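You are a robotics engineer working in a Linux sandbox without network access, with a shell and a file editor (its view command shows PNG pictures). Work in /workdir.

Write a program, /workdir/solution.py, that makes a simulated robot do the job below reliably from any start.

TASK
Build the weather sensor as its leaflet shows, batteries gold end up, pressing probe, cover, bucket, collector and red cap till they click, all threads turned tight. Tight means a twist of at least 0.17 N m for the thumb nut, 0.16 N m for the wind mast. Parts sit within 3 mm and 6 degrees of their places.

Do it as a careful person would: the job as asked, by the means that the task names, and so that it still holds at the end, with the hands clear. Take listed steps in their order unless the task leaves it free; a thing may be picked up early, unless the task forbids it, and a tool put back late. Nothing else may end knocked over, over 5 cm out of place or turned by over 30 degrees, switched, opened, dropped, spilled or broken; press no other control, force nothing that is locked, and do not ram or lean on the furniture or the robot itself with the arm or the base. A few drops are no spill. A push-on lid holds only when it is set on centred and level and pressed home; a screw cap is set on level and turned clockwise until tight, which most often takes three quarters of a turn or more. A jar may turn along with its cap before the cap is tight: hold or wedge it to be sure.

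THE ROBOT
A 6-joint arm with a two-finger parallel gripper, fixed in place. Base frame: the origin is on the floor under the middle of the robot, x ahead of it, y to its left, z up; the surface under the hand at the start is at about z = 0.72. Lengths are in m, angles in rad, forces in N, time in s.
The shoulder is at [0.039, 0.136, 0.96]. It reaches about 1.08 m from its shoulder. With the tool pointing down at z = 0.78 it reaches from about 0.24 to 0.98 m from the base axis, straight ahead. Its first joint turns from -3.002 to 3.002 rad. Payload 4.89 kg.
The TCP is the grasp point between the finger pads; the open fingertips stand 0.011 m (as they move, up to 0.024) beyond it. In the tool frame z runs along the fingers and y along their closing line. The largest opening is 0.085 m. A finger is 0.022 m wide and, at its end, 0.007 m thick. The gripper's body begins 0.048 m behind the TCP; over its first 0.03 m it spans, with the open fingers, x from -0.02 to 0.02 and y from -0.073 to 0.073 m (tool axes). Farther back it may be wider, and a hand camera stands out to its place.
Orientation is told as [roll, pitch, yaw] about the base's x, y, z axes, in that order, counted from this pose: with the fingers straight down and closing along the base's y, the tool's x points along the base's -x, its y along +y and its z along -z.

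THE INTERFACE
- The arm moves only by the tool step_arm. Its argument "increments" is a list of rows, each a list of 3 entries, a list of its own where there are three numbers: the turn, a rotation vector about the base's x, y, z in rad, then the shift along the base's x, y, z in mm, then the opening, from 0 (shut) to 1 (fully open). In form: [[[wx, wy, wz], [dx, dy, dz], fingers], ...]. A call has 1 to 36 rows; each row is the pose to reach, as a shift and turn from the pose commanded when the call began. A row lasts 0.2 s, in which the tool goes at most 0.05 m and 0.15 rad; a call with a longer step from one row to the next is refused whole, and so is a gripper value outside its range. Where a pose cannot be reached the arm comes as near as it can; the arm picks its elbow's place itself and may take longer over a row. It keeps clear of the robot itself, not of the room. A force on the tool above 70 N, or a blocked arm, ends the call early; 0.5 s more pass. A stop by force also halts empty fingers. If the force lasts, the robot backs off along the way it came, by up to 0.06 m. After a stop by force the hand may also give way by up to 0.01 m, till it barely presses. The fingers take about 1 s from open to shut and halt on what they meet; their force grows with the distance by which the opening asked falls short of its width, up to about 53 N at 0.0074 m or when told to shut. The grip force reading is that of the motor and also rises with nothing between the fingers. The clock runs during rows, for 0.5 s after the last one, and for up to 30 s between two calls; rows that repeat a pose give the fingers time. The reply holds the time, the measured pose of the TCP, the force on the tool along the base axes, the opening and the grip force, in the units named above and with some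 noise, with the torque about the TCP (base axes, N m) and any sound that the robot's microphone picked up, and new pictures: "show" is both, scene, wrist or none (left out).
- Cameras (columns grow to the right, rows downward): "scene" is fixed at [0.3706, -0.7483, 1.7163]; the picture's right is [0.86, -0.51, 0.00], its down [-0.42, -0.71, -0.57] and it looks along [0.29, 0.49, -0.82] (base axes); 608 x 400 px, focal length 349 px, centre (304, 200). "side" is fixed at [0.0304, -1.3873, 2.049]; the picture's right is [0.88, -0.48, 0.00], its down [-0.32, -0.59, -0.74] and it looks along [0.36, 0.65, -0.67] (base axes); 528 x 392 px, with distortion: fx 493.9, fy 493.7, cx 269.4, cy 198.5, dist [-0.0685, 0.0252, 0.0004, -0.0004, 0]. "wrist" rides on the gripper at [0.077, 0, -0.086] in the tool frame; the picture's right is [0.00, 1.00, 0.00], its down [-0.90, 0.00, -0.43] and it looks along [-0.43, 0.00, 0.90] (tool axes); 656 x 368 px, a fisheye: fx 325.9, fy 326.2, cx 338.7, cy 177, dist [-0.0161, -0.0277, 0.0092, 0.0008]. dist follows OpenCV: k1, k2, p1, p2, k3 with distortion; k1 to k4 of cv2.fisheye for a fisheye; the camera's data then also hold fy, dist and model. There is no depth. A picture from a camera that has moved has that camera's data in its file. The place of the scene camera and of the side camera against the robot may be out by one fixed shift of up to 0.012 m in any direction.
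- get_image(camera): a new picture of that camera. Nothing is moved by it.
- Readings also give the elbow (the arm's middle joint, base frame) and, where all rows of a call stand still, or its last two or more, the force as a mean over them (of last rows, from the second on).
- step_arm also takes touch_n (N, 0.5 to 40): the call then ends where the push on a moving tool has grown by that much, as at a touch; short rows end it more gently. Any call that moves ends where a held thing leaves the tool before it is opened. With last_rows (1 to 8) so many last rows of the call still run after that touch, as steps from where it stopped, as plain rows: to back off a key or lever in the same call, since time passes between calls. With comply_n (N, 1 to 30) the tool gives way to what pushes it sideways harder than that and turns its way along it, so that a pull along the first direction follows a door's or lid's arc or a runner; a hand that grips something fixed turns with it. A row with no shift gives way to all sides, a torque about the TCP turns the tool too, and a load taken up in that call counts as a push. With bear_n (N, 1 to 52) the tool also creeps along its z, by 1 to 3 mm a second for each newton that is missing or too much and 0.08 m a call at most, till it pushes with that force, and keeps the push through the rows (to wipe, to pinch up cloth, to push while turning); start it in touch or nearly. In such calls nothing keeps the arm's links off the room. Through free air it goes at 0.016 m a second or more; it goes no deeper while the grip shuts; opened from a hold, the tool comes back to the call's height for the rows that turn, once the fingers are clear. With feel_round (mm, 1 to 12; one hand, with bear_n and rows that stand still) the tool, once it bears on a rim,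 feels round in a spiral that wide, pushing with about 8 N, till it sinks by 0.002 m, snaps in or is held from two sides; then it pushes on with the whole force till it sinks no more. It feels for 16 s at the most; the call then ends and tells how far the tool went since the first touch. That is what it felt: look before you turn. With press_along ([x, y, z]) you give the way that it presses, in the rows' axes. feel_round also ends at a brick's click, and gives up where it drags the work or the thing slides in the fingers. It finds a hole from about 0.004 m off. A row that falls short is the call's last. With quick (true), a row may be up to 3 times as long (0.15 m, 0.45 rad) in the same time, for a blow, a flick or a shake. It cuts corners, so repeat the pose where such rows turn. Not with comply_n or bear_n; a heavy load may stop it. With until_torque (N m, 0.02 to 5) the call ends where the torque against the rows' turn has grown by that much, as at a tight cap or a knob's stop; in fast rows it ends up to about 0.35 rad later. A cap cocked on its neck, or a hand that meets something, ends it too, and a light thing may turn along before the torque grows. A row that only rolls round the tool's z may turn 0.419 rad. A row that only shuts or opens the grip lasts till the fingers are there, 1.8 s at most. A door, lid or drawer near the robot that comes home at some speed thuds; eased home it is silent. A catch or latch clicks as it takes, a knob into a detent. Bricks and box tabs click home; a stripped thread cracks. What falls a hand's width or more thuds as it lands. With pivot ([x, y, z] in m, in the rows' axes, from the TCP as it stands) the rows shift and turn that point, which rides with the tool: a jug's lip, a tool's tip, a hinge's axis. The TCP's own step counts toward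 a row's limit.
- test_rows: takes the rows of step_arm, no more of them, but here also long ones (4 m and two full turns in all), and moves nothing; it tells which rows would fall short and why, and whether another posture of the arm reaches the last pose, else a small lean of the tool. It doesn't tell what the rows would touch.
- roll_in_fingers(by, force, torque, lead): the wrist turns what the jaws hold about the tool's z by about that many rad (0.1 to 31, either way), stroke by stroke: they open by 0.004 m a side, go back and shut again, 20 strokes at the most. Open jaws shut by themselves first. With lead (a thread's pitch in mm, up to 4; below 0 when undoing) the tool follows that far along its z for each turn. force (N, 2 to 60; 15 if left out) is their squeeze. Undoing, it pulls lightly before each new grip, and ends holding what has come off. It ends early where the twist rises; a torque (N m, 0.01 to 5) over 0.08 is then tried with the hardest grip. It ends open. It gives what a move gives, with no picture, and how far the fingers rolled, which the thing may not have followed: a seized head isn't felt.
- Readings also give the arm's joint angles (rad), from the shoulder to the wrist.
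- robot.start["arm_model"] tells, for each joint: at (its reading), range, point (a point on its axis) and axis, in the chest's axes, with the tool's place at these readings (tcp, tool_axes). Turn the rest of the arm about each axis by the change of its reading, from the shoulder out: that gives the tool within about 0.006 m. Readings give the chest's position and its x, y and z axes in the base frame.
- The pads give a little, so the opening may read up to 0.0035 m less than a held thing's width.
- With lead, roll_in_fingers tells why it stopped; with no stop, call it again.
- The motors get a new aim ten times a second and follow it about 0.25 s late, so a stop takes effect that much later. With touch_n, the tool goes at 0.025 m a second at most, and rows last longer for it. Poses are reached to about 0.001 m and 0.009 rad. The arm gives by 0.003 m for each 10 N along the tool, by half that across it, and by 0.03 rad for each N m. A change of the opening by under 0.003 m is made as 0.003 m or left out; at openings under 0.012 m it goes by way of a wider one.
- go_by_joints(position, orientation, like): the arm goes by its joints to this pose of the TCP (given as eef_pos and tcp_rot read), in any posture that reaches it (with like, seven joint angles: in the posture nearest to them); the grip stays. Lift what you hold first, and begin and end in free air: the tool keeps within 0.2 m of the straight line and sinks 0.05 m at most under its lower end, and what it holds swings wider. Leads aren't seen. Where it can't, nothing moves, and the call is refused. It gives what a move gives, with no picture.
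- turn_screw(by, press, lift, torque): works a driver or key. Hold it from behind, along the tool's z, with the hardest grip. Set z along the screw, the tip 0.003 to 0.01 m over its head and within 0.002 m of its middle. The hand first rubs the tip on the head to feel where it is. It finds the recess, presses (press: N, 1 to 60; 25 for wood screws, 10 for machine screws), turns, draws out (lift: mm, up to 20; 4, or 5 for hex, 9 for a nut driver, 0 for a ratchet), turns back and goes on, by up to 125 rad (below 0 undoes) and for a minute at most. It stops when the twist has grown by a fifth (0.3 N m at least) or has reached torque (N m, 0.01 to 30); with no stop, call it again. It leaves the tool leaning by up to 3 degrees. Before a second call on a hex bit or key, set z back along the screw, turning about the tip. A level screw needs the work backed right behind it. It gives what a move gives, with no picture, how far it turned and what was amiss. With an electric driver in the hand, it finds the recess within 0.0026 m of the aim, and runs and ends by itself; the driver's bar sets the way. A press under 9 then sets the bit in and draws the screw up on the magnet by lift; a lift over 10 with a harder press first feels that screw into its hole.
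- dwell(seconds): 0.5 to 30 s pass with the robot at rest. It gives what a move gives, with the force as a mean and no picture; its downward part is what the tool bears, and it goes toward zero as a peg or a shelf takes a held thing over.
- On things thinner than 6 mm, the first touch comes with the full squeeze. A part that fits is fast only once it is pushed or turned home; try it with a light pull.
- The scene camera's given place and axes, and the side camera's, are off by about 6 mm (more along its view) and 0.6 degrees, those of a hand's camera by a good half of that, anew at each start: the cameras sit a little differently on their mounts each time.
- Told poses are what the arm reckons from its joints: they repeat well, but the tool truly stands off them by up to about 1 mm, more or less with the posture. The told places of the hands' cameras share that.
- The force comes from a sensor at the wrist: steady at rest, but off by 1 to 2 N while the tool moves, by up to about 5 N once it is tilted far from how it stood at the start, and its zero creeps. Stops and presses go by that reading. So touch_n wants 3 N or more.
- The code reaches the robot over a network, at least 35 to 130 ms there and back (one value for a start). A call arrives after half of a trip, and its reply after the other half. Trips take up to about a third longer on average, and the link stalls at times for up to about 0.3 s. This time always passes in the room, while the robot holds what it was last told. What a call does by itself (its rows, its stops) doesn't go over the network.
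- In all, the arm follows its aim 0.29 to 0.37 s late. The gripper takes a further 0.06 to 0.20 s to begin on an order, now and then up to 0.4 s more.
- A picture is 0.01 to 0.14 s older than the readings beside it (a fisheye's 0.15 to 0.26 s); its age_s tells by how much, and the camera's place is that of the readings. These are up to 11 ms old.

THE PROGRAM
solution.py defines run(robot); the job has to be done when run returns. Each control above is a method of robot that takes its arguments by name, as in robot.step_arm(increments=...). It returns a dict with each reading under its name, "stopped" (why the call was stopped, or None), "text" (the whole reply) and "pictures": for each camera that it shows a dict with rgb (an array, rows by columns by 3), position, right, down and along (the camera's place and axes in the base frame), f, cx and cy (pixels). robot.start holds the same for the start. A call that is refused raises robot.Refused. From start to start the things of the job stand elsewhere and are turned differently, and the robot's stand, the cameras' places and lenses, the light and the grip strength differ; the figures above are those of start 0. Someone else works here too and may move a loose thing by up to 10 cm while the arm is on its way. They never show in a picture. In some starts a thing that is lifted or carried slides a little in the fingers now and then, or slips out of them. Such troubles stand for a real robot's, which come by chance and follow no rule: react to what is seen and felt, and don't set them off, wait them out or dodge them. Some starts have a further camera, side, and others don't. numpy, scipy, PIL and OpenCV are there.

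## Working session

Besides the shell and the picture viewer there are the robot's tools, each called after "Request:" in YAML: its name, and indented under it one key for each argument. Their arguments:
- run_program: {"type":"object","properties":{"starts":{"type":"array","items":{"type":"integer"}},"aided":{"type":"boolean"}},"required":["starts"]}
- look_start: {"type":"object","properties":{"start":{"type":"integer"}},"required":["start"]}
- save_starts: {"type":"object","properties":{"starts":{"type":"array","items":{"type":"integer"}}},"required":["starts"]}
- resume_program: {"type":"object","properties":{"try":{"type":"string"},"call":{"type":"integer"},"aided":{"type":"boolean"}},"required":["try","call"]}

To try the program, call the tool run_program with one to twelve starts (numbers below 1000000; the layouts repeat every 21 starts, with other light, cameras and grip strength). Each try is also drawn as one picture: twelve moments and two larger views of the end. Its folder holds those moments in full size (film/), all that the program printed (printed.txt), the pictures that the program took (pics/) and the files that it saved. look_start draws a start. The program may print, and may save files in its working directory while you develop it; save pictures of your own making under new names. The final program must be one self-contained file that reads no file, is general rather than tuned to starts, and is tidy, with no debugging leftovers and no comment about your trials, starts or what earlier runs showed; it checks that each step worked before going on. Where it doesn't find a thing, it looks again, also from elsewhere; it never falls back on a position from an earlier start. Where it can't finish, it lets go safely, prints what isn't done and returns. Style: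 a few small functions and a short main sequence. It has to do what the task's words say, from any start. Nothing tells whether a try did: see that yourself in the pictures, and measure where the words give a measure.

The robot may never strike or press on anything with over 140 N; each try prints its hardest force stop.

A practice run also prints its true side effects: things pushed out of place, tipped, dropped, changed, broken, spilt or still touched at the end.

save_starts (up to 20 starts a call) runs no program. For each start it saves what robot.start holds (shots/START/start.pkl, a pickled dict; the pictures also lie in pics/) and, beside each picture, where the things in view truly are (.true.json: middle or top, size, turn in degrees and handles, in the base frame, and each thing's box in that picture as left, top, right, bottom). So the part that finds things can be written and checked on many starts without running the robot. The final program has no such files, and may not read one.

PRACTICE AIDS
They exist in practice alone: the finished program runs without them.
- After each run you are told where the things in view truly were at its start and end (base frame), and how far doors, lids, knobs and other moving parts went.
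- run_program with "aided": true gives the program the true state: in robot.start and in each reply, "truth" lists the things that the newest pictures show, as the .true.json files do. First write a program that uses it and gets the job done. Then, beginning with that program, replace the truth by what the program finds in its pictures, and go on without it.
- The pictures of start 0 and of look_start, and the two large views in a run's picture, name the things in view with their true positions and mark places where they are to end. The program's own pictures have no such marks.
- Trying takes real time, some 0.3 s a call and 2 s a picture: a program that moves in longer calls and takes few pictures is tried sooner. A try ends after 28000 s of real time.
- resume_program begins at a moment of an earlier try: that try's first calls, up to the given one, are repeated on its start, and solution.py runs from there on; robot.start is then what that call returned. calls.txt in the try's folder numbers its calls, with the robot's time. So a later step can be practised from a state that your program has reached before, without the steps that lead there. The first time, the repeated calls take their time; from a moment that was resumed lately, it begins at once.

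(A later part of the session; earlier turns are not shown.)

```bash
cd /workdir; cat src/f_plan.py
```

```text
# ---------------------------------------------------------------- planning moves and grasps

class Hold(NamedTuple):
    """A place to pinch an upright part (mm), and the ways (degrees) that the jaws may face there."""
    height: float
    width: float
    yaws: tuple = tuple(range(0, 360, 15))
    out: float = 0.0
    mounts: bool = True


class Grasp(NamedTuple):
    tool: np.ndarray
    hold: Hold
    yaw: int
    opening: float = 0.0


ACROSS, LENGTHWISE = (0, 180), (90, 270)
HOLDS = {
    'probe': [Hold(27, 15.9)], 'plate': [Hold(9, 56.2, ACROSS)], 'roof': [Hold(9, 56.2, ACROSS)],
    'nut': [Hold(11, 25)], 'battery': [Hold(42, 14)],
    'cover': [Hold(40, 73.4, LENGTHWISE), Hold(40, 33.6, ACROSS, mounts=False),
              Hold(22, 73.4, LENGTHWISE, mounts=False), Hold(22, 33.6, ACROSS, mounts=False)],
    'bucket': [Hold(20, 22, ACROSS), Hold(15, 52, LENGTHWISE, mounts=False)],
    'collector': [Hold(80, 4, out=41), Hold(80, 4, out=-41)], 'guard': [Hold(20, 14)],
    'mast': [Hold(149, 11.8), Hold(70, 22, mounts=False)],
    'vane': [Hold(20, 21.8, ACROSS)], 'rotor': [Hold(37, 21.2)], 'cap': [Hold(11, 17.6)],
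}
STAND = thing('stand')
LEANS = (0, -15, 15, -30, 30, -40, 40, -45, 45, -52, 52, -58, 58)


class Cell:
    """The arm, the loose things, the bracket with its mounted parts, and the held part (in the tool frame)."""

    def __init__(self, robot):
        self.arm = Arm(robot)
        View.mount = inverse(self.arm.pose) @ camera_pose(robot.start['pictures']['wrist'])
        self.level, self.edge, self.rounds = 0.72, None, 0
        self.loose, self.built = [], []
        self.held = self.grasp = self.source = None

    @property
    def things(self):
        return [STAND, *self.built, *self.loose]

    @property
    def bracket(self):
        return self.built[0]

    def others(self, body):
        return [other for other in self.things if other is not body]

    def replace(self, old, *new):
        self.loose = [body for body in self.loose if body is not old] + list(new)

    def move_bracket(self, pose):
        change = pose @ inverse(self.bracket.pose)
        self.built = [body.at(change @ body.pose) for body in self.built]

    def is_on_table(self, body):
        return depth_within(self.edge, body.points[:, :2]).min() > 0.01


def robot_at(joints, width):
    """The fingers, and the rest of the robot."""
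    *links, tool = frames(joints)
    rest = [Body('arm', pieces, pose) for pieces, pose in zip(LINKS, links)]
    return [hand(tool, width, slice(2))], [hand(tool, width, slice(2, None)), *rest]


def room_at(cell, tool, width, obstacles, part=None):
    """The room that the robot has at a pose where the fingers may touch the table and a part."""
    joints = joints_for(tool)
    if joints is None:
        return -1.0
    fingers, rest = robot_at(joints, width)
    table = thing('table', shift(0, 0, cell.level))
    return min(clearance(fingers, obstacles), clearance(rest, [*obstacles, table] + ([part] if part else [])))


def route(cell, goal):
    """Tool poses, a row apart, that lead to the goal through free air."""
    obstacles = [*cell.things, thing('table', shift(0, 0, cell.level))]
    widths = np.linspace(cell.arm.width, cell.arm.width if cell.held else cell.arm.asked, 3)

    @cache
    def room(joints):
        fingers, rest = robot_at(joints, widths[0])
        tool = fingers[0].pose
        riding = [cell.held.at(tool @ cell.held.pose)] if cell.held else [hand(tool, width) for width in widths[1:]]
        return clearance(fingers + rest + riding, obstacles, 0.025)

    def is_free(start, end, share):
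        needed = share * min(room(start), room(end))
        way = np.linspace(start, end, 3 * len(sweep(start, end)) + 1)[1:-1]
        return all(room(tuple(joints)) >= needed for joints in way)

    def exits(joints):
        tool = frames(joints)[3]
        inward = unit((SHOULDER - tool[:3, 3]) * (1, 1, 0))
        ways = [joints_for(shift(up * Z + back * inward) @ tool) for up, back in
                ((0.04, 0), (0.1, 0), (0.06, 0.06), (0.16, 0.03), (0.16, 0.14), (0.27, 0.1), (0.3, 0.25))]
        ways += [(joints[0], 0, 1.5, 1.5, np.pi / 2, joints[5])]
        return [tuple(way) for way in [joints, *ways] if way is not None and room(tuple(way)) > 0.018]

    def span(way):
        return sum(abs(np.diff(way, axis=0) * (5, 4, 3, 2, 2, 1)).max(1) + 0.01 * length(np.diff(way, axis=0)))

    start, end = joints_for(cell.arm.aim), tuple(joints_for(goal))
    start = tuple(cell.arm.joints if start is None else start)
    ways = sorted(((start, a, b, end) for a in exits(start) for b in exits(end)), key=span)
    for share, way in product((0.85, 0.4), ways):
        legs = [(a, b) for a, b in zip(way, way[1:]) if a != b]
        if all(is_free(a, b, share) for a, b in legs):
            return [frames(joints)[3] for a, b in legs for joints in sweep(a, b) + [b]]
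    raise Trouble('no free way for the arm')


def track(cell, start, end, radius):
    """Corners of a line over the table that keeps a load off other things and off the edge where it can."""
    heights = np.zeros(GRID.shape[:2], np.float32)
    for corners in (corners for body in cell.built + cell.loose for corners in body.corners):
        heights = np.maximum(heights, covered([corners]) * float(corners[:, 2].max() - cell.level))
    heights = cv2.dilate(heights, cv2.getStructuringElement(cv2.MORPH_ELLIPSE, (2 * int(radius / CELL) + 7,) * 2))
    inset = CELL * cv2.distanceTransform(np.uint8(covered([cell.edge])), cv2.DIST_L2, 3)
    handy = abs(length(GRID - SHOULDER[:2]) - 0.6) < 0.26
    risk = 1 + 3 * (heights > 0) + 60 * heights + 12 * np.clip(1 - inset / 0.09, 0, 1) + 10 * ~handy
    spots = np.vstack([start, end, GRID[::12, ::12][(handy & (inset > 0))[::12, ::12]]])
    legs, costs = spots - spots[:, None], 0
    for share in np.linspace(0.02, 0.98, 25):
        column, row = np.int32((spots[:, None] + share * legs - GRID[0, 0]) / CELL).transpose(2, 0, 1)
        costs += risk[row, column] * length(legs) / 25
    following, corners = dijkstra(costs + 0.03, indices=1, return_predecessors=True)[1], [0]
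    while corners[-1] != 1:
        corners.append(following[corners[-1]])
    return spots[corners]


def low_route(cell, goal):
    """Tool poses that carry the held part to the goal as low as things allow, so that it cannot fall far."""
    arm, table = cell.arm, thing('table', shift(0, 0, cell.level))

    def load(tool):
        return cell.held.at(tool @ cell.held.pose)

    def has_room(tool, margin):
        joints = joints_for(tool)
        return joints is not None and clearance([*sum(robot_at(joints, arm.width), []), load(tool)],
                                                [*cell.things, table]) >= margin

    def lowest(joints, spot):
        tool = frames(joints)[3]
        tool = laid(load(tool), spot, cell.level).pose @ inverse(cell.held.pose)
        return next((pose for height in np.arange(0.016, 0.4, 0.008) if has_room(pose := raised(tool, height), 0.015)),
                    None)

    first, last = load(arm.aim), load(goal)
    corners = track(cell, first.middle[:2], last.middle[:2], length((first.points - first.middle)[:, :2]).max())
    walked = np.r_[0, np.cumsum(length(np.diff(corners, axis=0)))]
    count = max(int(walked[-1] / 0.012), 2 * len(sweep(arm.joints, joints_for(goal)))) + 2
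    spots = np.transpose([np.interp(np.linspace(0, walked[-1], count), walked, axis) for axis in corners.T])
    poses = [arm.aim, *map(lowest, np.linspace(arm.joints, joints_for(goal), count)[1:-1], spots[1:-1]), goal]
    if any(pose is None for pose in poses):
        return None
    needed, apart = np.array([pose[2, 3] for pose in poses]), abs(np.arange(count) - np.arange(count)[:, None])
    heights = np.max(needed - 0.03 * np.maximum(apart - 1, 0), axis=1)
    poses = [raised(pose, height - pose[2, 3]) for pose, height in zip(poses, heights)]
    poses = paced([arm.aim, *poses, goal], 0.025)
    return poses if all(has_room(pose, 4 * MM) for pose in poses[1:]) else None


def standoff(part, tool):
    """How far back the hand waits so that it is clear of the part and sees it."""
    return max(0.05, 0.04 - carry(inverse(tool), part.points)[:, 2].min())


def pinches(cell, part, slant):
    """The grasps with fairly level jaws that are within reach and at most slant degrees off the part's axis."""
    for hold in HOLDS[part.kind]:
        width = hold.width * MM
        for yaw in hold.yaws:
            place = part.pose @ turn(yaw * DEG * Z) @ shift(0, hold.out * MM, hold.height * MM)
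            jaws = place[:3, 1]
            if abs(jaws[2]) < (0.5 if part.kind in PERIODS or abs(place[2, 2]) > 0.8 else 0.14):
                frame = shift(place[:3, 3]) @ turn(np.arctan2(-jaws[0], jaws[1]) * Z) @ turn(np.arcsin(jaws[2]) * X)
                for lean in LEANS:
                    tool = backed(frame @ turn(lean * DEG * Y) @ DOWN, tip(width) - 8 * MM)
                    if angle_between(-tool[:3, 2], place[:3, 2]) < (slant + 0.1) * DEG:
                        lowest = min(hand(tool, opening, slice(2)).points[:, 2].min() for opening in (width, width + 0.02))
                        tool = raised(tool, max(0, cell.level + 1.2 * MM - lowest))
                        if joints_for(tool) is not None:
                            yield Grasp(tool, hold, yaw)


def snug(grasp):
    """An opening that is just clear of the part."""
    return min((grasp.hold.width + 8) * MM, FULL_OPENING)


def awkwardness(grasp):
    joints = joints_for(grasp.tool)
    return 6 * angle_between(-grasp.tool[:3, 2], Z) + 0.25 * abs(joints[5]) + 5 * max(0, 0.4 - joints[2])


def grasps(cell, part, obstacles, slant=180):
    """The pinches for which the arm has room, the best first."""
    options = sorted(pinches(cell, part, slant), key=awkwardness)
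    for (slack, margin), grasp in product(((20, 5 * MM), (8, 1.5 * MM)), options):
        opening = min((grasp.hold.width + slack) * MM, FULL_OPENING)
        if all(room_at(cell, backed(grasp.tool, back), opening, obstacles, part) > margin
               for back in np.linspace(0, standoff(part, grasp.tool), 3)):
            yield grasp._replace(opening=opening)


def mounting_ways(cell, seated):
    """The grasps from straight above that leave the most room and a free view with a part on its seat."""
    def merit(grasp):
        room = room_at(cell, raised(grasp.tool, 3 * MM), snug(grasp), cell.things)
        sight = Body('sight', [Piece('air', (grasp.tool @ View.mount)[:3, 3] / MM, seated.points / MM)], shift(0.03 * Z))
        return min(room, 10 * MM) - 2 * MM * awkwardness(grasp) - 6 * MM * (clearance([sight], cell.built) < 0)

    ways = [(merit(grasp), grasp) for grasp in pinches(cell, seated, 5) if grasp.hold.mounts]
    ways.sort(key=lambda way: -way[0])
    return [grasp for score, grasp in ways if score > ways[0][0] - 2 * MM]


def mounting_grasps(cell, part, obstacles, ways):
    """The grasps on a part that suit one of the mounting ways, and the part's turn on its seat then."""
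    for grasp, way in ((grasp, way) for grasp in grasps(cell, part, obstacles, 8) for way in ways):
        if way.hold == grasp.hold and (way.yaw - grasp.yaw) % PERIODS.get(part.kind, 15) == 0:
            yield grasp, turn((way.yaw - grasp.yaw) * DEG * Z)


def roomy_spots(cell, part, obstacles):
    """Places on the table, well within reach, that have room around them and make for short ways."""
    spots = np.mgrid[0:1:0.02, -0.9:0.9:0.02].reshape(2, -1).T
    margins = np.min([depth_within(cell.edge, spots)]
                     + [-depth_within(body.points[:, :2], spots) for body in obstacles], axis=0)
    ways = length(spots - part.middle[:2]) + length(spots - cell.bracket.middle[:2])
    scores = (np.minimum(margins, 0.09) - 0.04 * ways
              - 0.5 * np.maximum(abs(length(spots - SHOULDER[:2]) - 0.62) - 0.18, 0))
    scores[margins < 0.035] = -np.inf
    for _ in range(16):
        if np.isfinite(scores.max()):
            spot = spots[np.argmax(scores)]
            scores[length(spots - spot) < 0.06] = -np.inf
            yield spot


def rests_from(part, grasp):
    """The part turned in the ways that it can be set down from a grasp.

    A part that cannot lie on its side is turned over by setting it on its edge, past the point of balance.
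    """
    back, jaws = (part.pose[:3, :3].T @ grasp.tool[:3, axis] * sign for axis, sign in ((2, -1), (1, 1)))
    ups = [(turn(np.r_[rest, 0] * DEG) @ turn(spin * DEG * Z))[2, :3] for rest in RESTS.get(part.kind, [])
           for spin in range(0, 360, PERIODS.get(part.kind, 15) if rest != UPSIDE_DOWN else 360)]
    ups = [up for up in (Z, *ups) if angle_between(up, back) < 59 * DEG and abs(up @ jaws) < 0.13]
    if not any(up[2] > -0.5 for up in ups) and angle_between(Z, back) < 130 * DEG:
        ups += [carry(turn(unit(np.cross(back, Z)) * lean * DEG), back) for lean in (62, 57, 52)]
    return [part.at(plumb(part.pose[:3, :3] @ up) @ part.pose) for up in ups]


def set_downs(cell, attitude, relative, grasp, obstacles, spots):
    """A part as it could be set down at the spots by a tool that is posed relative to it."""
    start = joints_for(grasp.tool)
    for spot in spots:
        options = [laid(attitude.at(turn(yaw * DEG * Z) @ attitude.pose), spot, cell.level) for yaw in range(0, 360, 20)]
        reached = [(placed, joints) for placed in options if (joints := joints_for(placed.pose @ relative)) is not None]
        for placed, _ in sorted(reached, key=lambda option: length(option[1] - start)):
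            tool = placed.pose @ relative
            ways = (tool, raised(tool, 0.03), backed(tool, standoff(placed, tool)))
            if (clearance([placed], obstacles) > 0.015 and cell.is_on_table(placed)
                    and all(room_at(cell, way, grasp.opening, obstacles, placed) > 6 * MM for way in ways)):
                yield placed


def is_handy(cell, obstacles, ways, part):
    """Whether a part that rests like this can be mounted, or else be turned further towards upright."""
    tilt = angle_between(part.pose[:3, 2], Z) / DEG
    if tilt < 5:
        return any(mounting_grasps(cell, part, obstacles, ways))
    return tilt < 78 or any(grasps(cell, part, obstacles, 46 if tilt < 100 else 129))


def regrasp_plan(cell, part, suits):
    """A grasp, and a place that suits to set the part down, as upright as can be; or None."""
    def tilt_left(option):
        return round(angle_between(option[1].pose[:3, 2], Z) / (10 * DEG))

    obstacles = cell.others(part)
    spots = list(roomy_spots(cell, part, obstacles))
    options = [(grasp, attitude) for grasp in grasps(cell, part, obstacles) for attitude in rests_from(part, grasp)]
    for _, group in groupby(sorted(options, key=tilt_left), key=tilt_left):
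        for grasp, attitude in islice(group, 8):
            relative = inverse(part.pose) @ grasp.tool
            for placed in islice(set_downs(cell, attitude, relative, grasp, obstacles, spots), 40):
                if suits(placed):
                    return grasp, placed
    return None


def drag_plan(cell, part, obstacles):
    """A pose for the shut fingertips on top of a part, and a shift that brings the part into reach; or None."""
    top = np.r_[part.core.mean(0)[:2], part.core[1, 2]]
    tools = [fingertips_on(top, heading, lean) for lean in (30, 42, 50, 58) for heading in (0, 12, -12, 25, -25, 90, -90)]
    tools = [tool for tool in tools
             if all(room_at(cell, backed(tool, back), 0, obstacles, part) > 4 * MM for back in (0, 0.06))]
    if not tools:
        return None
    inward, tight = unit((SHOULDER - top) * (1, 1, 0)), min(clearance([part], obstacles), 4 * MM) - 0.5 * MM
    for distance, bearing in product((0.04, 0.07, 0.11, 0.16), sorted(range(-150, 181, 30), key=abs)):
        moves = [shift(share * distance * carry(turn(bearing * DEG * Z), inward)) for share in np.linspace(0.1, 1, 10)]
        end = part.at(moves[-1] @ part.pose)
        if (cell.is_on_table(end) and clearance([end], obstacles) > 0.01
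                and all(clearance([part.at(move @ part.pose)], obstacles) > tight for move in moves)
                and all(any(grasps(cell, laid(end.at(turn(yaw * DEG * Z) @ end.pose), end.middle[:2], cell.level),
                                   obstacles)) for yaw in (-10, 10))):
            for tool in tools:
                if all(room_at(cell, move @ tool, 0, obstacles) > 4 * MM for move in moves):
                    return tool, moves[-1]
    return None


def clearing_plan(cell, part):
    """Another part that bars the way to this one, with a grasp and a better place for it; or None."""
    def is_aside(placed):
        return clearance([placed], [part, *robot], 0.06) >= 0.06

    for other in sorted(cell.loose, key=lambda body: length(body.middle - part.middle)):
        if other is not part and other.kind in HOLDS:
            rest = [body for body in cell.others(part) if body is not other]
            if access := next(grasps(cell, part, rest), None) or drag_plan(cell, part, rest):
                robot = sum(robot_at(joints_for(access[0]), FULL_OPENING), [])
                if plan := regrasp_plan(cell, other, is_aside):
                    return other, *plan
    return None


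def facing(target, distance, heading, lean):
    """The tool pointed at a target: heading degrees off the way from the robot, leaning that way."""
    bearing = np.arctan2(*(target - SHOULDER)[1::-1]) + heading * DEG
    return backed(shift(target) @ turn(bearing * Z) @ turn(-lean * DEG * Y) @ DOWN, distance)


def fingertips_on(point, heading, lean):
    """The tool with the lower edge of its shut fingertips on a point."""
    return facing(point, tip(0), heading, lean) @ shift(-11 * MM * X)
```

```bash
cd /workdir; cat src/g_look.py src/h_handle.py
```

```text
# ---------------------------------------------------------------- looking around

OVERHEAD = 0.38
# Kinds that look alike are searched together, so that the better match wins at each place.
SEARCH_ORDER = [group.split('/') for group in
                'leaflet collector plate/roof mast cover rotor guard vane bucket probe nut cap battery block'.split()]


def run_through(cell, poses, **options):
    stop = cell.arm.follow(poses, **options)
    if stop:
        raise Trouble(stop)


def travel(cell, goal, width=None):
    """Goes to a pose through free air."""
    if width is not None:
        cell.arm.asked = width
    if joints_for(goal) is None:
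        raise Trouble('a place is out of reach')
    run_through(cell, cell.held and low_route(cell, goal) or route(cell, goal))


def look(cell):
    cell.arm.follow([cell.arm.aim], show='wrist')
    return View(cell.arm.reading, cell.arm.pose)


def tour(cell, stations):
    """Pictures from those tool poses that the open hand can get to."""
    for tool in stations:
        if room_at(cell, tool, FULL_OPENING, cell.things) > 0.015:
            with suppress(Trouble):
                travel(cell, tool, FULL_OPENING)
                yield look(cell)


def overview(cell):
    """Pictures of the whole table from high above, from other places each time."""
    skew, cell.rounds = 9 * np.sin(2.0 * cell.rounds), cell.rounds + 1
    arcs = ((0.43, 14, np.linspace(77, -77, 8)), (0.70, 0, np.linspace(-90, 90, 10)))
    centre = shift(*SHOULDER[:2], cell.level + OVERHEAD)
    return list(tour(cell, [centre @ turn((bearing + skew) * DEG * Z) @ shift(radius * X) @ turn(lean * DEG * Y) @ DOWN
                            for radius, lean, bearings in arcs for bearing in bearings]))


def find_bracket(cell, survey):
    """Finds the bracket, with all that is mounted on it."""
    model = thing('bracket')
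    if cell.built:
        back = inverse(cell.bracket.pose)
        model = Body('bracket', [Piece(piece.colour, carry(back, corners) / MM) for body in cell.built
                                 for piece, corners in zip(body.pieces, body.corners)], np.eye(4))
    matches = survey.matches([model], 1, []) + [survey.verify(model.at(old.pose), []) for old in cell.built[:1]]
    merit, bracket = max(matches, key=lambda match: match[0], default=(0, None))
    if merit < SURE:
        raise Trouble('the bracket is not to be seen')
    cell.built = cell.built or [model]
    cell.move_bracket(bracket.pose)


def calibrate(cell, views):
    """Finds the bracket, and measures on it how the camera sits on the hand and how high the table is."""
    survey = Survey(views, cell.level)
    find_bracket(cell, survey)
    cell.loose = [body for _, body in survey.matches([thing('leaflet')], 1, cell.built)[:1]]
    ends = carry(cell.bracket.pose, np.array([(-0.12, 0, 0.04), (0.12, 0, 0.04)]))
    sides = ((-100, 0), (0, 0), (0, 35), (90, 35), (100, 0))
    views = views + list(tour(cell, [facing(end, 0.17, heading * way, lean)
                                     for end, way in zip(ends, (1, -1)) for heading, lean in sides]))
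    bracket, _ = fit(cell.bracket, views, cell.loose, ON_TABLE + np.r_[3 * MM * Z, 0, 0, 0], mounting=MOUNTING)
    cell.move_bracket(bracket.pose)
    cell.level, cell.edge = bracket.pose[2, 3], survey.edge


def take_stock(cell, survey, kinds):
    """Finds the loose things of the given kinds. Clear matches come first, as they explain others away."""
    cell.loose = []
    for needed, group in product((SURE, LIKELY), SEARCH_ORDER):
        count = sum(kind in group for kind in kinds) - sum(body.kind in group for body in cell.loose)
        if count:
            matches = survey.matches([thing(kind) for kind in group if kind in kinds], count, cell.built + cell.loose)
            cell.loose += [body for merit, body in matches[:count] if merit > needed]


def close_views(cell, part):
    """Pictures of a part from up to four sides; of a lying part, two of them face its ends."""
    heading = (np.arctan2(*part.pose[1::-1, 2]) - np.arctan2(*(part.middle - SHOULDER)[1::-1])) / DEG
    heading *= abs(part.pose[2, 2]) < 0.8
    distance = 0.08 + 0.5 * np.ptp(part.points, axis=0).max()
    return [view for side in range(0, 360, 90) for view in islice(tour(cell, [
        facing(part.middle, distance, heading + side + aside, lean)
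        for lean, aside in product((30, 10, 45, -10, 58), (0, 30, -30, 55, -55))]), 1)]


def reversals(part):
    """The part with its two ends swapped, if it can lie like that."""
    lying, middle = abs(part.pose[2, 2]) < 0.8, part.core.mean(0)
    if lying or UPSIDE_DOWN in RESTS.get(part.kind, []):
        yield part.at(shift(middle) @ turn(np.pi * (Z if lying else part.pose[:3, 0])) @ shift(-middle) @ part.pose)


def inspect(cell, part):
    """Looks closely at a part and settles how it lies; returns it."""
    views, others = close_views(cell, part), cell.others(part)
    if not views:
        raise Trouble(f'the {part.kind} is out of sight')
    survey = Survey(views, cell.level, cell.edge)
    leads = [part] + [body for _, body in survey.matches([thing(part.kind)], 1, others)[:1]]
    leads += [other for lead in leads for other in reversals(lead)]
    merit, seen = max((survey.verify(lead, others) for lead in leads),
                      key=lambda match: match[0] + (part.kind == 'cover') * hollowness(views, match[1], others))
    if merit < LIKELY:
        raise Trouble(f'the {part.kind} is not where it was')
    (flat, flat_share), (leaning, share) = (fit(seen, views, others, play) for play in (ON_TABLE, PROPPED))
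    seen = leaning if share > flat_share + 0.15 and abs(leaning.points - flat.points)[:, 2].max() > 3 * MM else flat
    cell.replace(part, seen)
    return seen


# ---------------------------------------------------------------- handling parts

def is_holding(cell):
    return cell.held is not None and -4 * MM < cell.arm.width - cell.grasp.hold.width * MM < 3 * MM


def check_grip(cell):
    if not is_holding(cell):
        raise Trouble(f'the {cell.held.kind} is not properly in the fingers')


def measure_held(cell, view):
    """Measures how the part sits in the fingers now. It is taken to have slid only where that clearly shows."""
    check_grip(cell)
    part = cell.held.at(view.tool @ cell.held.pose)
    kept, kept_share = fit(part, [view], cell.things, 0.1 * IN_FINGERS, view.tool, reaches=(2, 2))
    slid, slid_share = fit(part, [view], cell.things, IN_FINGERS, view.tool)
    part = slid if slid_share > max(kept_share + 0.12, 0.35) else kept
    cell.held = part.at(inverse(view.tool) @ part.pose)
    return part


def approach(cell, part, tool, opening):
    """Goes near a part and looks at it once more; returns the part and the tool pose, both corrected."""
    travel(cell, backed(tool, standoff(part, tool)), opening)
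    seen, share = fit(part, [look(cell)], cell.others(part))
    if share < 0.3:
        raise Trouble(f'the {part.kind} is not where it was')
    cell.replace(part, seen)
    return seen, seen.pose @ inverse(part.pose) @ tool


def seize(cell, part, grasp):
    arm = cell.arm
    part, tool = approach(cell, part, grasp.tool, grasp.opening)
    arm.line(backed(tool, 0.025))
    arm.line(tool, 5 * MM, touch_n=6)
    if length(gap(arm.pose, tool)[:3]) > 4 * MM:
        raise Trouble(f'the fingers cannot get at the {part.kind}')
    arm.grip(0)
    cell.replace(part)
    view = look(cell)
    part, _ = fit(part, [view], cell.things, 0.15 * ON_TABLE, reaches=(6, 4, 2, 2))
    cell.held, cell.grasp, cell.source = part.at(inverse(view.tool) @ part.pose), grasp, None
    check_grip(cell)


def pick(cell, part, grasp):
    seize(cell, part, grasp)
    cell.source = cell.held.at(cell.arm.pose @ cell.held.pose)
    run_through(cell, paced([cell.arm.aim, backed(cell.arm.aim, 0.022)], 0.012))


def release(cell, part, opening):
    """Lets go of a part that stands, and backs off."""
    arm = cell.arm
    arm.grip(opening)
    cell.held = None
    arm.line(backed(arm.aim, standoff(part, arm.aim)), 0.02)


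def set_down(cell, placed):
    arm = cell.arm
    travel(cell, raised(placed.pose, 0.018) @ inverse(cell.held.pose))
    measure_held(cell, look(cell))
    tool = placed.pose @ inverse(cell.held.pose)
    run_through(cell, paced([arm.aim, raised(tool, 8 * MM)], 0.01))
    arm.line(raised(tool, -4 * MM), 2 * MM, touch_n=3)
    check_grip(cell)
    release(cell, placed, cell.grasp.opening)
    cell.loose.append(placed)
    return placed


def relocate(cell, part, grasp, placed):
    """Moves a part to another place on the table; returns it as it is seen there."""
    pick(cell, part, grasp)
    return inspect(cell, set_down(cell, placed))


def drag(cell, part, tool, move):
    """Presses lightly on top of a part and slides it over the table."""
    arm = cell.arm
    part, tool = approach(cell, part, tool, 0.04)
    arm.grip(0)
    arm.line(raised(tool, 8 * MM), 0.02)
    arm.line(raised(tool, -0.012), 3 * MM, touch_n=4)
    arm.follow([arm.aim] * 3 + paced([arm.aim, move @ arm.aim], 5 * MM), bear_n=9, press_along=[0, 0, -1])
    arm.note(arm.reading)
    moved = part.at(shift(gap(tool, arm.aim)[:3] * (1, 1, 0)) @ part.pose)
    cell.replace(part, moved)
    arm.line(backed(raised(arm.aim, 0.015), 0.05), 0.02)
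    return moved


def fetch(cell, seated):
    """Gets a part into the fingers so that it can be mounted; returns its turn on the seat."""
    ways = mounting_ways(cell, seated)
    parts = [body for body in cell.loose if body.kind == seated.kind]
    if not parts:
        raise Trouble(f'no {seated.kind} is to be seen')
    part = min(parts, key=lambda body: (not any(mounting_grasps(cell, body, cell.others(body), ways)),
                                        length(body.middle - seated.middle)))
    if not part.upright:
        part = inspect(cell, part)
    for _ in range(8):
        for grasp, twist in mounting_grasps(cell, part, cell.others(part), ways):
            pick(cell, part, grasp)
            return twist
        if plan := regrasp_plan(cell, part, partial(is_handy, cell, cell.others(part), ways)):
            part = relocate(cell, part, *plan)
        elif plan := drag_plan(cell, part, cell.others(part)):
            part = inspect(cell, drag(cell, part, *plan))
        elif plan := clearing_plan(cell, part):
            relocate(cell, *plan)
        else:
            break
    raise Trouble(f'the {part.kind} cannot be taken')
```

```bash
cd /workdir; cat src/i_build.py; cat dev/spy.py; cat dev/ed.py dev/hand.py dev/tr.sh dev/showlog.py
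```

```text
# ---------------------------------------------------------------- mounting

class Step(NamedTuple):
    """A part, its place on the bracket, and the height of what it goes over or into (mm)."""
    kind: str
    place: tuple
    mouth: float
    yaw: float = 0.0
    clicks: bool = False
    thread: tuple = ()
    proud: float = 1.0
    drop: float = 0.0

    @property
    def rise(self):
        return (self.mouth - self.place[2]) * MM

    def seat(self, cell):
        return cell.bracket.pose @ shift(np.array(self.place) * MM) @ turn(self.yaw * DEG * Z)


STEPS = [
    Step('probe', (-135, 0, 40), 49, clicks=True, proud=6),
    Step('plate', (-135, 0, 40), 142, proud=5, drop=5),
    *[Step('plate', (-135, 0, z), 142) for z in (55, 70, 85, 100)],
    Step('roof', (-135, 0, 115), 142),
    *[Step('nut', (x, 0, 129), 142, thread=(1.0, 0.25), proud=6) for x in (-169, -101)],
    *[Step('battery', (-35, y, 40), 66) for y in (0, -21, 21)],
    Step('cover', (-35, 0, 40), 90, yaw=90, clicks=True),
    Step('bucket', (135, 0, 40), 49, clicks=True),
    Step('collector', (135, 0, 40), 68, clicks=True),
    Step('guard', (135, 0, 107.4), 126),
    Step('mast', (37, 0, 40), 57, thread=(1.5, 0.22), proud=6),
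    Step('vane', (37, 0, 171), 249),
    Step('rotor', (37, 0, 197.8), 249),
    Step('cap', (37, 0, 245.2), 249, clicks=True),
]


def line_up(cell, pose):
    """Brings the held part to a pose, more exactly than one move does."""
    arm = cell.arm
    run_through(cell, paced([arm.aim, pose @ inverse(cell.held.pose)], 0.01), touch_n=8)
    for _ in range(6):
        miss = gap(arm.pose @ cell.held.pose, pose)
        if length(miss[:2]) < 0.3 * MM and abs(miss[3:]).max() < 0.4 * DEG:
            return
        aim = nudge(arm.aim, miss * (0.6, 0.6, 0, 0.4, 0.4, 0.4))
        run_through(cell, [shift(2 * MM, 2 * MM, 2 * MM) @ aim, aim])


def look_on_seat(cell, step):
    """The best match, as (merit, body), for a part that is on its seat or caught above it."""
    seat = step.seat(cell)
    survey = Survey(close_views(cell, thing(step.kind, seat)), cell.level, cell.edge)
    heights = np.arange(0, step.rise + 8 * MM, 9 * MM)
    yaws = range(0, PERIODS[step.kind], 30) if step.kind in ('vane', 'rotor') else [0]
    return max((survey.settle(thing(step.kind, raised(seat, height) @ turn(yaw * DEG * Z)), cell.things, CAUGHT)
                for height, yaw in product(heights, yaws)), key=lambda match: match[0])


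def height_over(cell, seat):
    return (cell.arm.pose @ cell.held.pose)[2, 3] - seat[2, 3]


def slide_home(cell, step, seat):
    """Lowers the held part and feels for the way where it catches; tells whether it got to its seat."""
    arm = cell.arm
    home = (step.proud + 2) * MM
    for _ in range(3):
        depth = height_over(cell, seat) - (step.drop or -5) * MM
        arm.line(raised(arm.aim, -depth), 4 * MM, touch_n=5)
        check_grip(cell)
        caught = height_over(cell, seat)
        if caught > home or step.kind == 'probe':
            arm.follow([arm.aim] * 3, bear_n=8, feel_round=3)
            arm.note(arm.reading)
        if height_over(cell, seat) <= home or height_over(cell, seat) > caught - 1.5 * MM:
            break
    return height_over(cell, seat) <= home


def draw_out(cell, step):
    height = step.rise + 0.015 - height_over(cell, step.seat(cell))
    run_through(cell, paced([cell.arm.aim, raised(cell.arm.aim, height)], 0.01))


def insert(cell, step, twist):
    """Measures the held part and the bracket in one picture, and puts the part on its seat."""
    for _ in range(4):
        travel(cell, raised(step.seat(cell) @ twist, step.rise + 0.02) @ inverse(cell.held.pose))
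        view = look(cell)
        part = measure_held(cell, view)
        bracket, share = fit(cell.bracket, [view], [*cell.others(cell.bracket), part], reaches=(5, 3, 2, 2))
        if share < 0.45:
            raise Trouble('the bracket is not where it was')
        cell.move_bracket(bracket.pose)
        seat = step.seat(cell) @ twist
        line_up(cell, raised(seat, step.rise + 3 * MM))
        if slide_home(cell, step, seat):
            return thing(step.kind, seat)
        draw_out(cell, step)
    raise Trouble(f'the {step.kind} does not go on')


def press(arm, *forces):
    """Presses harder and harder till a click is heard."""
    for force in forces:
        if not arm.clicked:
            arm.follow([arm.aim] * 8, bear_n=force)
            arm.note(arm.reading)


def press_with_fingertips(cell, part):
    """Presses on the top of a part, on both sides of its axis."""
    arm, top = cell.arm, part.points[part.points[:, 2] > part.points[:, 2].max() - MM]
    width = max(0, 2 * length(top[:, :2] - part.pose[:2, 3]).max() - 0.011) * (part.kind == 'collector')
    tool = shift(*part.pose[:2, 3], top[0, 2] + tip(width)) @ turn(np.arctan2(-arm.aim[0, 1], arm.aim[1, 1]) * Z) @ DOWN
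    arm.line(raised(tool, 0.02), width=width)
    arm.grip(width)
    arm.line(raised(tool, -5 * MM), 4 * MM, touch_n=5)
    press(arm, 25, 40, 52)
    arm.line(raised(tool, 0.04), 0.02)


def tighten(cell, part, lead, torque):
    """Turns a part on its thread till it is tight."""
    arm = cell.arm
    for _ in range(6):
        text = arm.note(arm.robot.roll_in_fingers(by=31, force=15, torque=torque, lead=lead))
        arm.asked = arm.width
        if 'rose to the torque' in text:
            return
    raise Trouble(f'the {part.kind} does not get tight')


def confirm(cell, step, part):
    """Checks by eye that a part sits on its seat; where one picture leaves doubt, from several sides."""
    def sits(merit, seen):
        return merit > 0.4 and seen.pose[2, 3] < part.pose[2, 3] + 3.5 * MM

    seen, share = fit(part, [look(cell)], cell.things, CAUGHT, reaches=(6, 4, 2, 2))
    if not sits(share, seen) and not sits(*look_on_seat(cell, step)):
        raise Trouble(f'the {step.kind} is not on its seat')


def fasten(cell, step, part):
    """Screws or presses home the part that the fingers hold on its seat, and lets go of it."""
    arm = cell.arm
    if step.thread:
        tighten(cell, part, *step.thread)
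    elif step.clicks and not cell.grasp.hold.out:
        press(arm, 25, 40)
    release(cell, part, snug(cell.grasp))
    if step.clicks and not arm.clicked:
        press_with_fingertips(cell, part)
        if not arm.clicked:
            raise Trouble(f'the {step.kind} does not click')
    confirm(cell, step, part)


def resume(cell, step, part):
    """Finishes with a part that was left on its seat or above it."""
    seat = step.seat(cell)
    twist = turn(gap(seat, part.pose)[5] * Z * (step.kind in ('vane', 'rotor')))
    seated = thing(step.kind, seat @ twist)
    if step.thread or step.clicks or part.pose[2, 3] > seat[2, 3] + 5 * MM:
        part = part.at(raised(seated.pose, part.pose[2, 3] - seat[2, 3]))
        grasp = mounting_ways(cell, part)[0]
        cell.loose.append(part)
        seize(cell, part, grasp._replace(opening=snug(grasp)))
        if not slide_home(cell, step, seat):
            draw_out(cell, step)
            insert(cell, step, twist)
        fasten(cell, step, seated)
    return seated


def mount(cell, step):
    twist = fetch(cell, thing(step.kind, step.seat(cell)))
    cell.arm.clicked = False
    part = insert(cell, step, twist)
    fasten(cell, step, part)
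    return part


def let_go(cell):
    """Frees the hand after a mishap. A part still held goes back to its place, or else straight down."""
    arm = cell.arm
    if is_holding(cell) and cell.source:
        with suppress(Trouble):
            set_down(cell, cell.source)
    if is_holding(cell):
        arm.line(raised(arm.aim, cell.level - arm.aim[2, 3]), 5 * MM, touch_n=4)
    if cell.held:
        arm.grip(snug(cell.grasp))
        cell.held = None
    arm.line(backed(arm.aim, 0.05), 0.02)


def get_bearings(cell, steps):
    """Finds the bracket and the parts that are yet to be mounted."""
    views = overview(cell)
    if cell.edge is None:
        calibrate(cell, views)
        survey = Survey(views, cell.level, cell.edge)
    else:
        survey = Survey(views, cell.level, cell.edge)
        find_bracket(cell, survey)
    before = cell.loose
    take_stock(cell, survey, ['leaflet', 'block', *[step.kind for step in steps]])
    for part in cell.loose if cell.rounds > 1 else ():
        if part.kind in HOLDS and not any(old.kind == part.kind and length(old.middle - part.middle) < 5 * MM
                                          for old in before):
            with suppress(Trouble):
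                inspect(cell, part)


def recover(cell, steps):
    """Looks for everything anew after a mishap, and does the first of the steps."""
    step = steps[0]
    get_bearings(cell, steps)
    if sum(body.kind == step.kind for body in cell.loose) < sum(other.kind == step.kind for other in steps):
        merit, part = look_on_seat(cell, step)
        if merit > 0.5:
            return resume(cell, step, part)
    return mount(cell, step)


def complete(cell, steps):
    """Does the first of the steps, and tries again if that goes wrong; returns the mounted part."""
    for attempt in range(TRIES):
        try:
            if not cell.built:
                get_bearings(cell, steps)
            return recover(cell, steps) if attempt else mount(cell, steps[0])
        except (Trouble, cell.arm.robot.Refused) as trouble:
            print(f'{steps[0].kind}: {trouble}')
            let_go(cell)
    raise Trouble('giving up')


TRIES = 4


def run(robot):
    cell, steps = Cell(robot), list(STEPS)
    home = raised(cell.arm.aim, cell.level + OVERHEAD - cell.arm.aim[2, 3])
    cell.arm.line(home)
    with suppress(Trouble):
        while steps:
            part = complete(cell, steps)
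            cell.built.append(part)
            steps.pop(0)
    with suppress(Trouble):
        travel(cell, home, FULL_OPENING)
    if steps:
        print('Not done:', ', '.join(step.kind for step in steps))


# ======== development only
import pickle, resource, time, sys, base64, zlib, warnings, builtins, traceback
warnings.filterwarnings('ignore','Gimbal')
LOG=[]; CALLS=[0]; CELLS=[None]; CHECK={}; TRACE=[]; NOTES=[]
STD={'t','eef_pos','tcp_rot','wrist_force','mean force','wrist_torque','opening','grip_force','joint angles','elbow',"joints allow a turn about the tool's z of",'chest position','chest axes','truth'}
def trace(*a): TRACE.append(' '.join(map(str,a)))
def print(*a):
    t=' '.join(map(str,a)); trace('!!',t); NOTES.append(f'#{CALLS[0]} '+t.replace('stopped in row','row').replace('the held thing left the tool; the commanded pose is now the measured one','SLIP')[:55])
def show(pose): return f"({pose[0,3]*1e3:.1f},{pose[1,3]*1e3:.1f},{pose[2,3]*1e3-720:.1f}) {np.round(Rotation.from_matrix(pose[:3,:3]).as_euler('ZYX',degrees=True),1).tolist()}"
def mmdeg(g): return np.round(g*[1e3,1e3,1e3,1/DEG,1/DEG,1/DEG],1).tolist()
def caller():
    f=sys._getframe(2); names=[]
    while f and len(names)<2:
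        if f.f_code.co_name not in('follow','line','grip','call','run_through','wrapped','<module>','<genexpr>','<listcomp>'): names.append(f.f_code.co_name)
        f=f.f_back
    return '<'.join(names)
class Spy:
    def __init__(s,robot): s.robot=robot; s.start=robot.start; s.Refused=robot.Refused
    def __getattr__(s,name):
        def call(**k):
            who=caller(); cell=CELLS[0]
            try: l=getattr(s.robot,name)(**k)
            except s.Refused as e: trace('REFUSED',who,e); raise
            CALLS[0]+=1
            if 'eef_pos' in l:
                extra=[x.replace('the force on the tool changed by as much as was asked','TOUCH').split('; the commanded pose')[0][:300] for x in l['text'].split('\n') if x and x.split(':')[0] not in STD]
                opts={a:b for a,b in k.items() if a not in('increments','show')}
                if extra or opts or who.split('<')[0] not in('look','travel'):
                    p=l['eef_pos']; trace(f"  #{CALLS[0]} {who} {opts or ''} t={l['t']:.0f} ({p[0]*1e3:.1f},{p[1]*1e3:.1f},{p[2]*1e3-720:.1f}) F={np.round(l['wrist_force'],1).tolist()} Tz={l['wrist_torque'][2]} w={l['opening']*1e3:.1f} g={l['grip_force']:.0f}",*extra)
            if l.get('truth') and cell and cell.held and l.get('pictures'):
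                tool=Arm(type('R',(),dict(start=l))).pose; P=carry(tool@cell.held.pose,np.array([(0,0,0),(0,0,SHAPES[cell.held.kind][0].points[:,2].max())])); own=thing(cell.held.kind).points; c=carry(tool@cell.held.pose,(own.min(0)+own.max(0))/2)
                t=min(l['truth'] if isinstance(l['truth'],list) else l['truth']['things'],key=lambda t:length(np.array(t['centre'])-c))
                if length(np.array(t['centre'])-c)<.03: trace('   truth',t['name'][:12],'in tool',((np.array(t['centre'])-c)@tool[:3,:3]*1e3).round(1).tolist(),'tilt',t.get('tilt'))
            if l.get('pictures') and cell:
                r=dict(l); r['pictures']={n:{**p,'rgb':cv2.imencode('.png',p['rgb'])[1]} for n,p in l['pictures'].items()}
                LOG.append(0)
                with open('views.pkl','ab') as f: pickle.dump(dict(call=CALLS[0],tag=who,reply=r,mount=View.mount,things=[(b.kind,b.pose) for b in cell.things],held=cell.held and (cell.held.kind,cell.held.pose)),f)
            return l
        return call
_fit=fit
def fit(body,views,others,*a,**k):
    new,q=_fit(body,views,others,*a,**k); who=sys._getframe(1).f_code.co_name
    if who!='settle':
        g=gap(body.pose,new.pose)
        if who=='seize': a=(0,views[0].tool)
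        if len(a)>1 and a[1] is not None: g=(g.reshape(2,3)@a[1][:3,:3]).ravel()
        trace(f'  fit {who} {body.kind} q={q:.2f} moved {mmdeg(g)} pic {len(LOG)-1}'+(f' mount {(View.mount[:3,3]*1e3).round(1)}' if 'mounting' in k else ''))
    return new,q
def wrap(name,before=None,after=None,space=None):
    f=getattr(space,name) if space else globals()[name]
    def wrapped(*a,**k):
        if before: before(*a,**k)
        r=f(*a,**k)
        if after: after(r,*a,**k)
        return r
    setattr(space,name,wrapped) if space else globals().__setitem__(name,wrapped)
def checkpoint(cell,tag):
    d={k:v for k,v in vars(cell).items() if k not in('arm','loose','built','held','source','grasp')}; kp=lambda b:b and (b.kind,b.pose)
    CHECK[CALLS[0]]=dict(tag=tag,loose=[kp(b) for b in cell.loose],built=[kp(b) for b in cell.built],mount=View.mount,rest=d,asked=cell.arm.asked)
    trace(f'== {tag} {STEPS[tag].kind if tag!="end" else ""} at call {CALLS[0]} real {time.time()-T0:.0f}s cpu {time.process_time():.0f}s rss {resource.getrusage(0).ru_maxrss>>10}'); dump(False)
def restore(cell):
    c=pickle.loads(zlib.decompress(base64.b64decode(STATE))); CALLS[0]=c['call']
    cell.loose,cell.built=[[thing(*t) for t in c[k]] for k in('loose','built')]; View.mount=c['mount']; vars(cell).update(c['rest']); cell.arm.asked=c['asked']
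    return c['tag']
def dump(full=True):
    open('trace.txt','w').write('\n'.join(TRACE)+'\n')
    pickle.dump(dict(check=CHECK),open('log.pkl','wb'))
wrap('mount',lambda cell,step:checkpoint(cell,STEPS.index(step)))
SEATS=False
wrap('mount',lambda cell,step:SEATS and look_on_seat(cell,step),lambda r,cell,step:SEATS and look_on_seat(cell,step))
wrap('resume',lambda cell,step,part:trace(' resume',step.kind))
wrap('matches',None,lambda r,s,m,n,k:trace('  matches',m[0].kind,[(b.kind[0]*(len(m)>1),round(float(q),2),*(b.middle[:2]*1e3).round().astype(int).tolist(),round(b.pose[2,2])) for q,b in r]),Survey)
wrap('verify',None,lambda r,s,b,k:len(s.views)<6 and sys._getframe(3).f_code.co_name=='inspect' and trace('  verify',b.kind,round(r[0],2),(r[1].middle*1e3).round(),r[1].pose[:3,2].round(2),'pic',len(LOG)-1),Survey)
wrap('hollowness',None,lambda r,v,b,o:b.kind=='cover' and trace('   hollow',round(float(r),2)))
wrap('low_route',None,lambda r,cell,g:trace('  low_route',r and (len(r),[round((p[2,3]-.72)*1e3) for p in r[::2]])))
wrap('clearing_plan',None,lambda r,cell,part:trace(' clearing',r and r[0].kind))
wrap('drag',lambda cell,part,tool,move:trace(' drag',part.kind,show(tool),(move[:2,3]*1e3).round()))
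wrap('set_down',lambda cell,placed:trace('  set_down',placed.kind,show(placed.pose)))
wrap('look_on_seat',None,lambda r,cell,step:trace('  on_seat',step.kind,round(r[0],2),mmdeg(gap(step.seat(cell),r[1].pose)),'pic',len(LOG)-1))
wrap('seize',lambda cell,part,g:trace(f' pick {part.kind} r={length(part.middle[:2]-SHOULDER[:2]):.3f} up={part.pose[2,2]:.0f} lean={np.arccos(min(1,-g.tool[2,2]))/DEG:.0f} open={g.opening*1e3:.0f} hold={g.hold.width}'))
wrap('slide_home',None,lambda r,cell,step,seat:trace('   foot',r,mmdeg(gap(seat,cell.arm.pose@cell.held.pose))))
_run=run; _Cell=Cell
class Cell(_Cell):
    def __init__(s,robot): super().__init__(robot); CELLS[0]=s
def resumed(robot):
    cell=Cell(robot); steps=STEPS[restore(cell):LAST]
    while steps: part=complete(cell,STEPS[STEPS.index(steps[0]):]); cell.built.append(part); steps.pop(0)
def run(robot):
    pass
    try: (resumed if STATE else _run)(Spy(robot))
    except Exception as e: trace(traceback.format_exc()); NOTES.append('CRASH '+repr(e)[:100])
    finally:
        checkpoint(CELLS[0],'end'); dump(); builtins.print(f'built {len(CELLS[0].built)-1}/20',*NOTES[-5:],sep='; ')
T0=time.time(); STATE=None; LAST=None
"""tiny edit helper"""
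class F:
    def __init__(s,name):
        import glob; s.p=glob.glob(f'/workdir/src/{name}_*.py')[0] if len(name)==1 else name; s.s=open(s.p).read()
    def r(s,a,b):
        assert s.s.count(a)==1,(s.s.count(a),a); s.s=s.s.replace(a,b); open(s.p,'w').write(s.s); return s
    def between(s,a,b,new):
        i=s.s.index(a); j=s.s.index(b,i+1) if b else len(s.s); s.s=s.s[:i]+new+s.s[j:]; open(s.p,'w').write(s.s); return s
"""one line per carry: in-hand fits against the truth"""
import sys,re
for run in sys.argv[1:]:
    line=''; print(run)
    for l in open(f'/workdir/runs/{run}/trace.txt'):
        l=l.strip()
        if l.startswith('pick '): print(line) if line else 0; line=' '+l.split()[1][:5]+' '+l.split()[4][5:]
        elif l.startswith('fit seize'): m=re.search(r'q=(\S+) moved \[(.*?), (.*?), .*?, .*?, .*?, (.*?)\]',l); line+=f' g{m[1][1:]}({m[2]},{m[3]})'
        elif l.startswith('truth'): line+=' T'+re.search(r'\[.*?\]',l)[0].replace(' ','')+(l.split('tilt')[1] if float(l.split('tilt')[1])%90>1 else '')
        elif l.startswith('fit measure_held'):
            m=re.search(r'q=(\S+) moved \[(.*?)\]',l); v=m[2].split(', ')
            line+=f' {m[1][1:]}' if not line.endswith('|') else f'{m[1][1:]}({v[0]},{v[1]},{v[2]};{v[4]},{v[5]})'
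            if not line.endswith(')'): line+='|'
        elif l.startswith('foot'): v=re.search(r'\[(.*?)\]',l)[1].split(', '); line+=f" {'ok' if 'True' in l else 'STUCK'}{v[2]}"
        elif 'feel_round' in l: line+=' f'
        elif 'bear_n' in l: line+=' p'+re.search(r"bear_n': (\d+)",l)[1]+('t' if 'tips' in l else '')
        elif l.startswith('fit confirm'): m=re.search(r'q=(\S+) moved \[(.*?), (.*?), (.*?),',l); line+=f' c{m[1][1:]}({m[2]},{m[3]},{m[4]})'
        elif l.startswith('!!'): line+=' !!'+l[2:50]
    print(line)
#!/bin/bash
# tr.sh RUN from to : compact trace between two call numbers
awk -v a=${2:-0} -v b=${3:-99999} '{ if (match($0,/^  #[0-9]+/)) n=substr($0,4,RLENGTH-3)+0; if (n>=a && n<=b) print }' /workdir/runs/$1/trace.txt | grep -v -e matches -e 'line_up<insert  ' -e 'release<' -e 'pick<fetch  ' -e 'seize<pick  ' | sed -e 's/the tool went since the first touch/went/; s/stopped in row [0-9]*: //; s/<fetch//; s/<insert//; s/<mount//; s/ Tz=[-0-9.]*//' | cut -c1-${CUT:-200}
import sys,pickle; sys.path[:0]=['/workdir','/workdir/dev']
import lib as L, cam as K, viz, numpy as np, cv2
from lib import *
class Lazy(dict):
    def __getitem__(s,k):
        v=dict.__getitem__(s,k); return cv2.imdecode(v,1) if k=='rgb' else v
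def load(run):
    log=pickle.load(open(f'/workdir/runs/{run}/log.pkl','rb')).get('log',[])
    if not log:
        f=open(f'/workdir/runs/{run}/views.pkl','rb')
        while f.peek(1): log.append(pickle.load(f))
    for e in log:
        for n,p in e['reply']['pictures'].items(): e['reply']['pictures'][n]=Lazy(p)
    for e in log:
        if abs(e['mount'][:3,3]).max()<.02: e['mount']=inverse(viz.mkview(L,log[0]['reply']).tool)@camera_pose(log[0]['reply']['pictures']['wrist'])@e['mount']
    return log
if __name__=='__main__':
    log=load(sys.argv[1]); full='full' in sys.argv; raw='raw' in sys.argv
    sel=[]
    for a in sys.argv[2:]:
        if ':' in a: sel+=list(range(len(log)))[slice(*[int(x) if x else None for x in a.split(':')])]
        elif a.lstrip('-').isdigit(): sel.append(int(a))
    ims=[];lab=[]
    for i in sel:
        e=log[i]; View.mount=e['mount']; v=viz.mkview(L,e['reply']); T=[thing(k,p) for k,p in e['things'] if k not in('stand','leaflet','block')]
        if e['held']: T=[thing(e['held'][0],v.tool@e['held'][1])]+T
        at=carry(v.tool,np.array([0,0,.055])); T=[] if raw else T
        ims.append(viz.overlay(L,v,T,at=at,w=656,h=368,s=1) if full else viz.overlay(L,v,T,at=at,w=300,h=250,s=1.3 if len(sel)>6 else 1.7)); lab.append(f"{i} #{e['call']} {e['tag'][5:]}")
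    K.sheet(ims,2 if full else 4 if len(sel)>6 else 3,'/workdir/v/a.png',lab)
```

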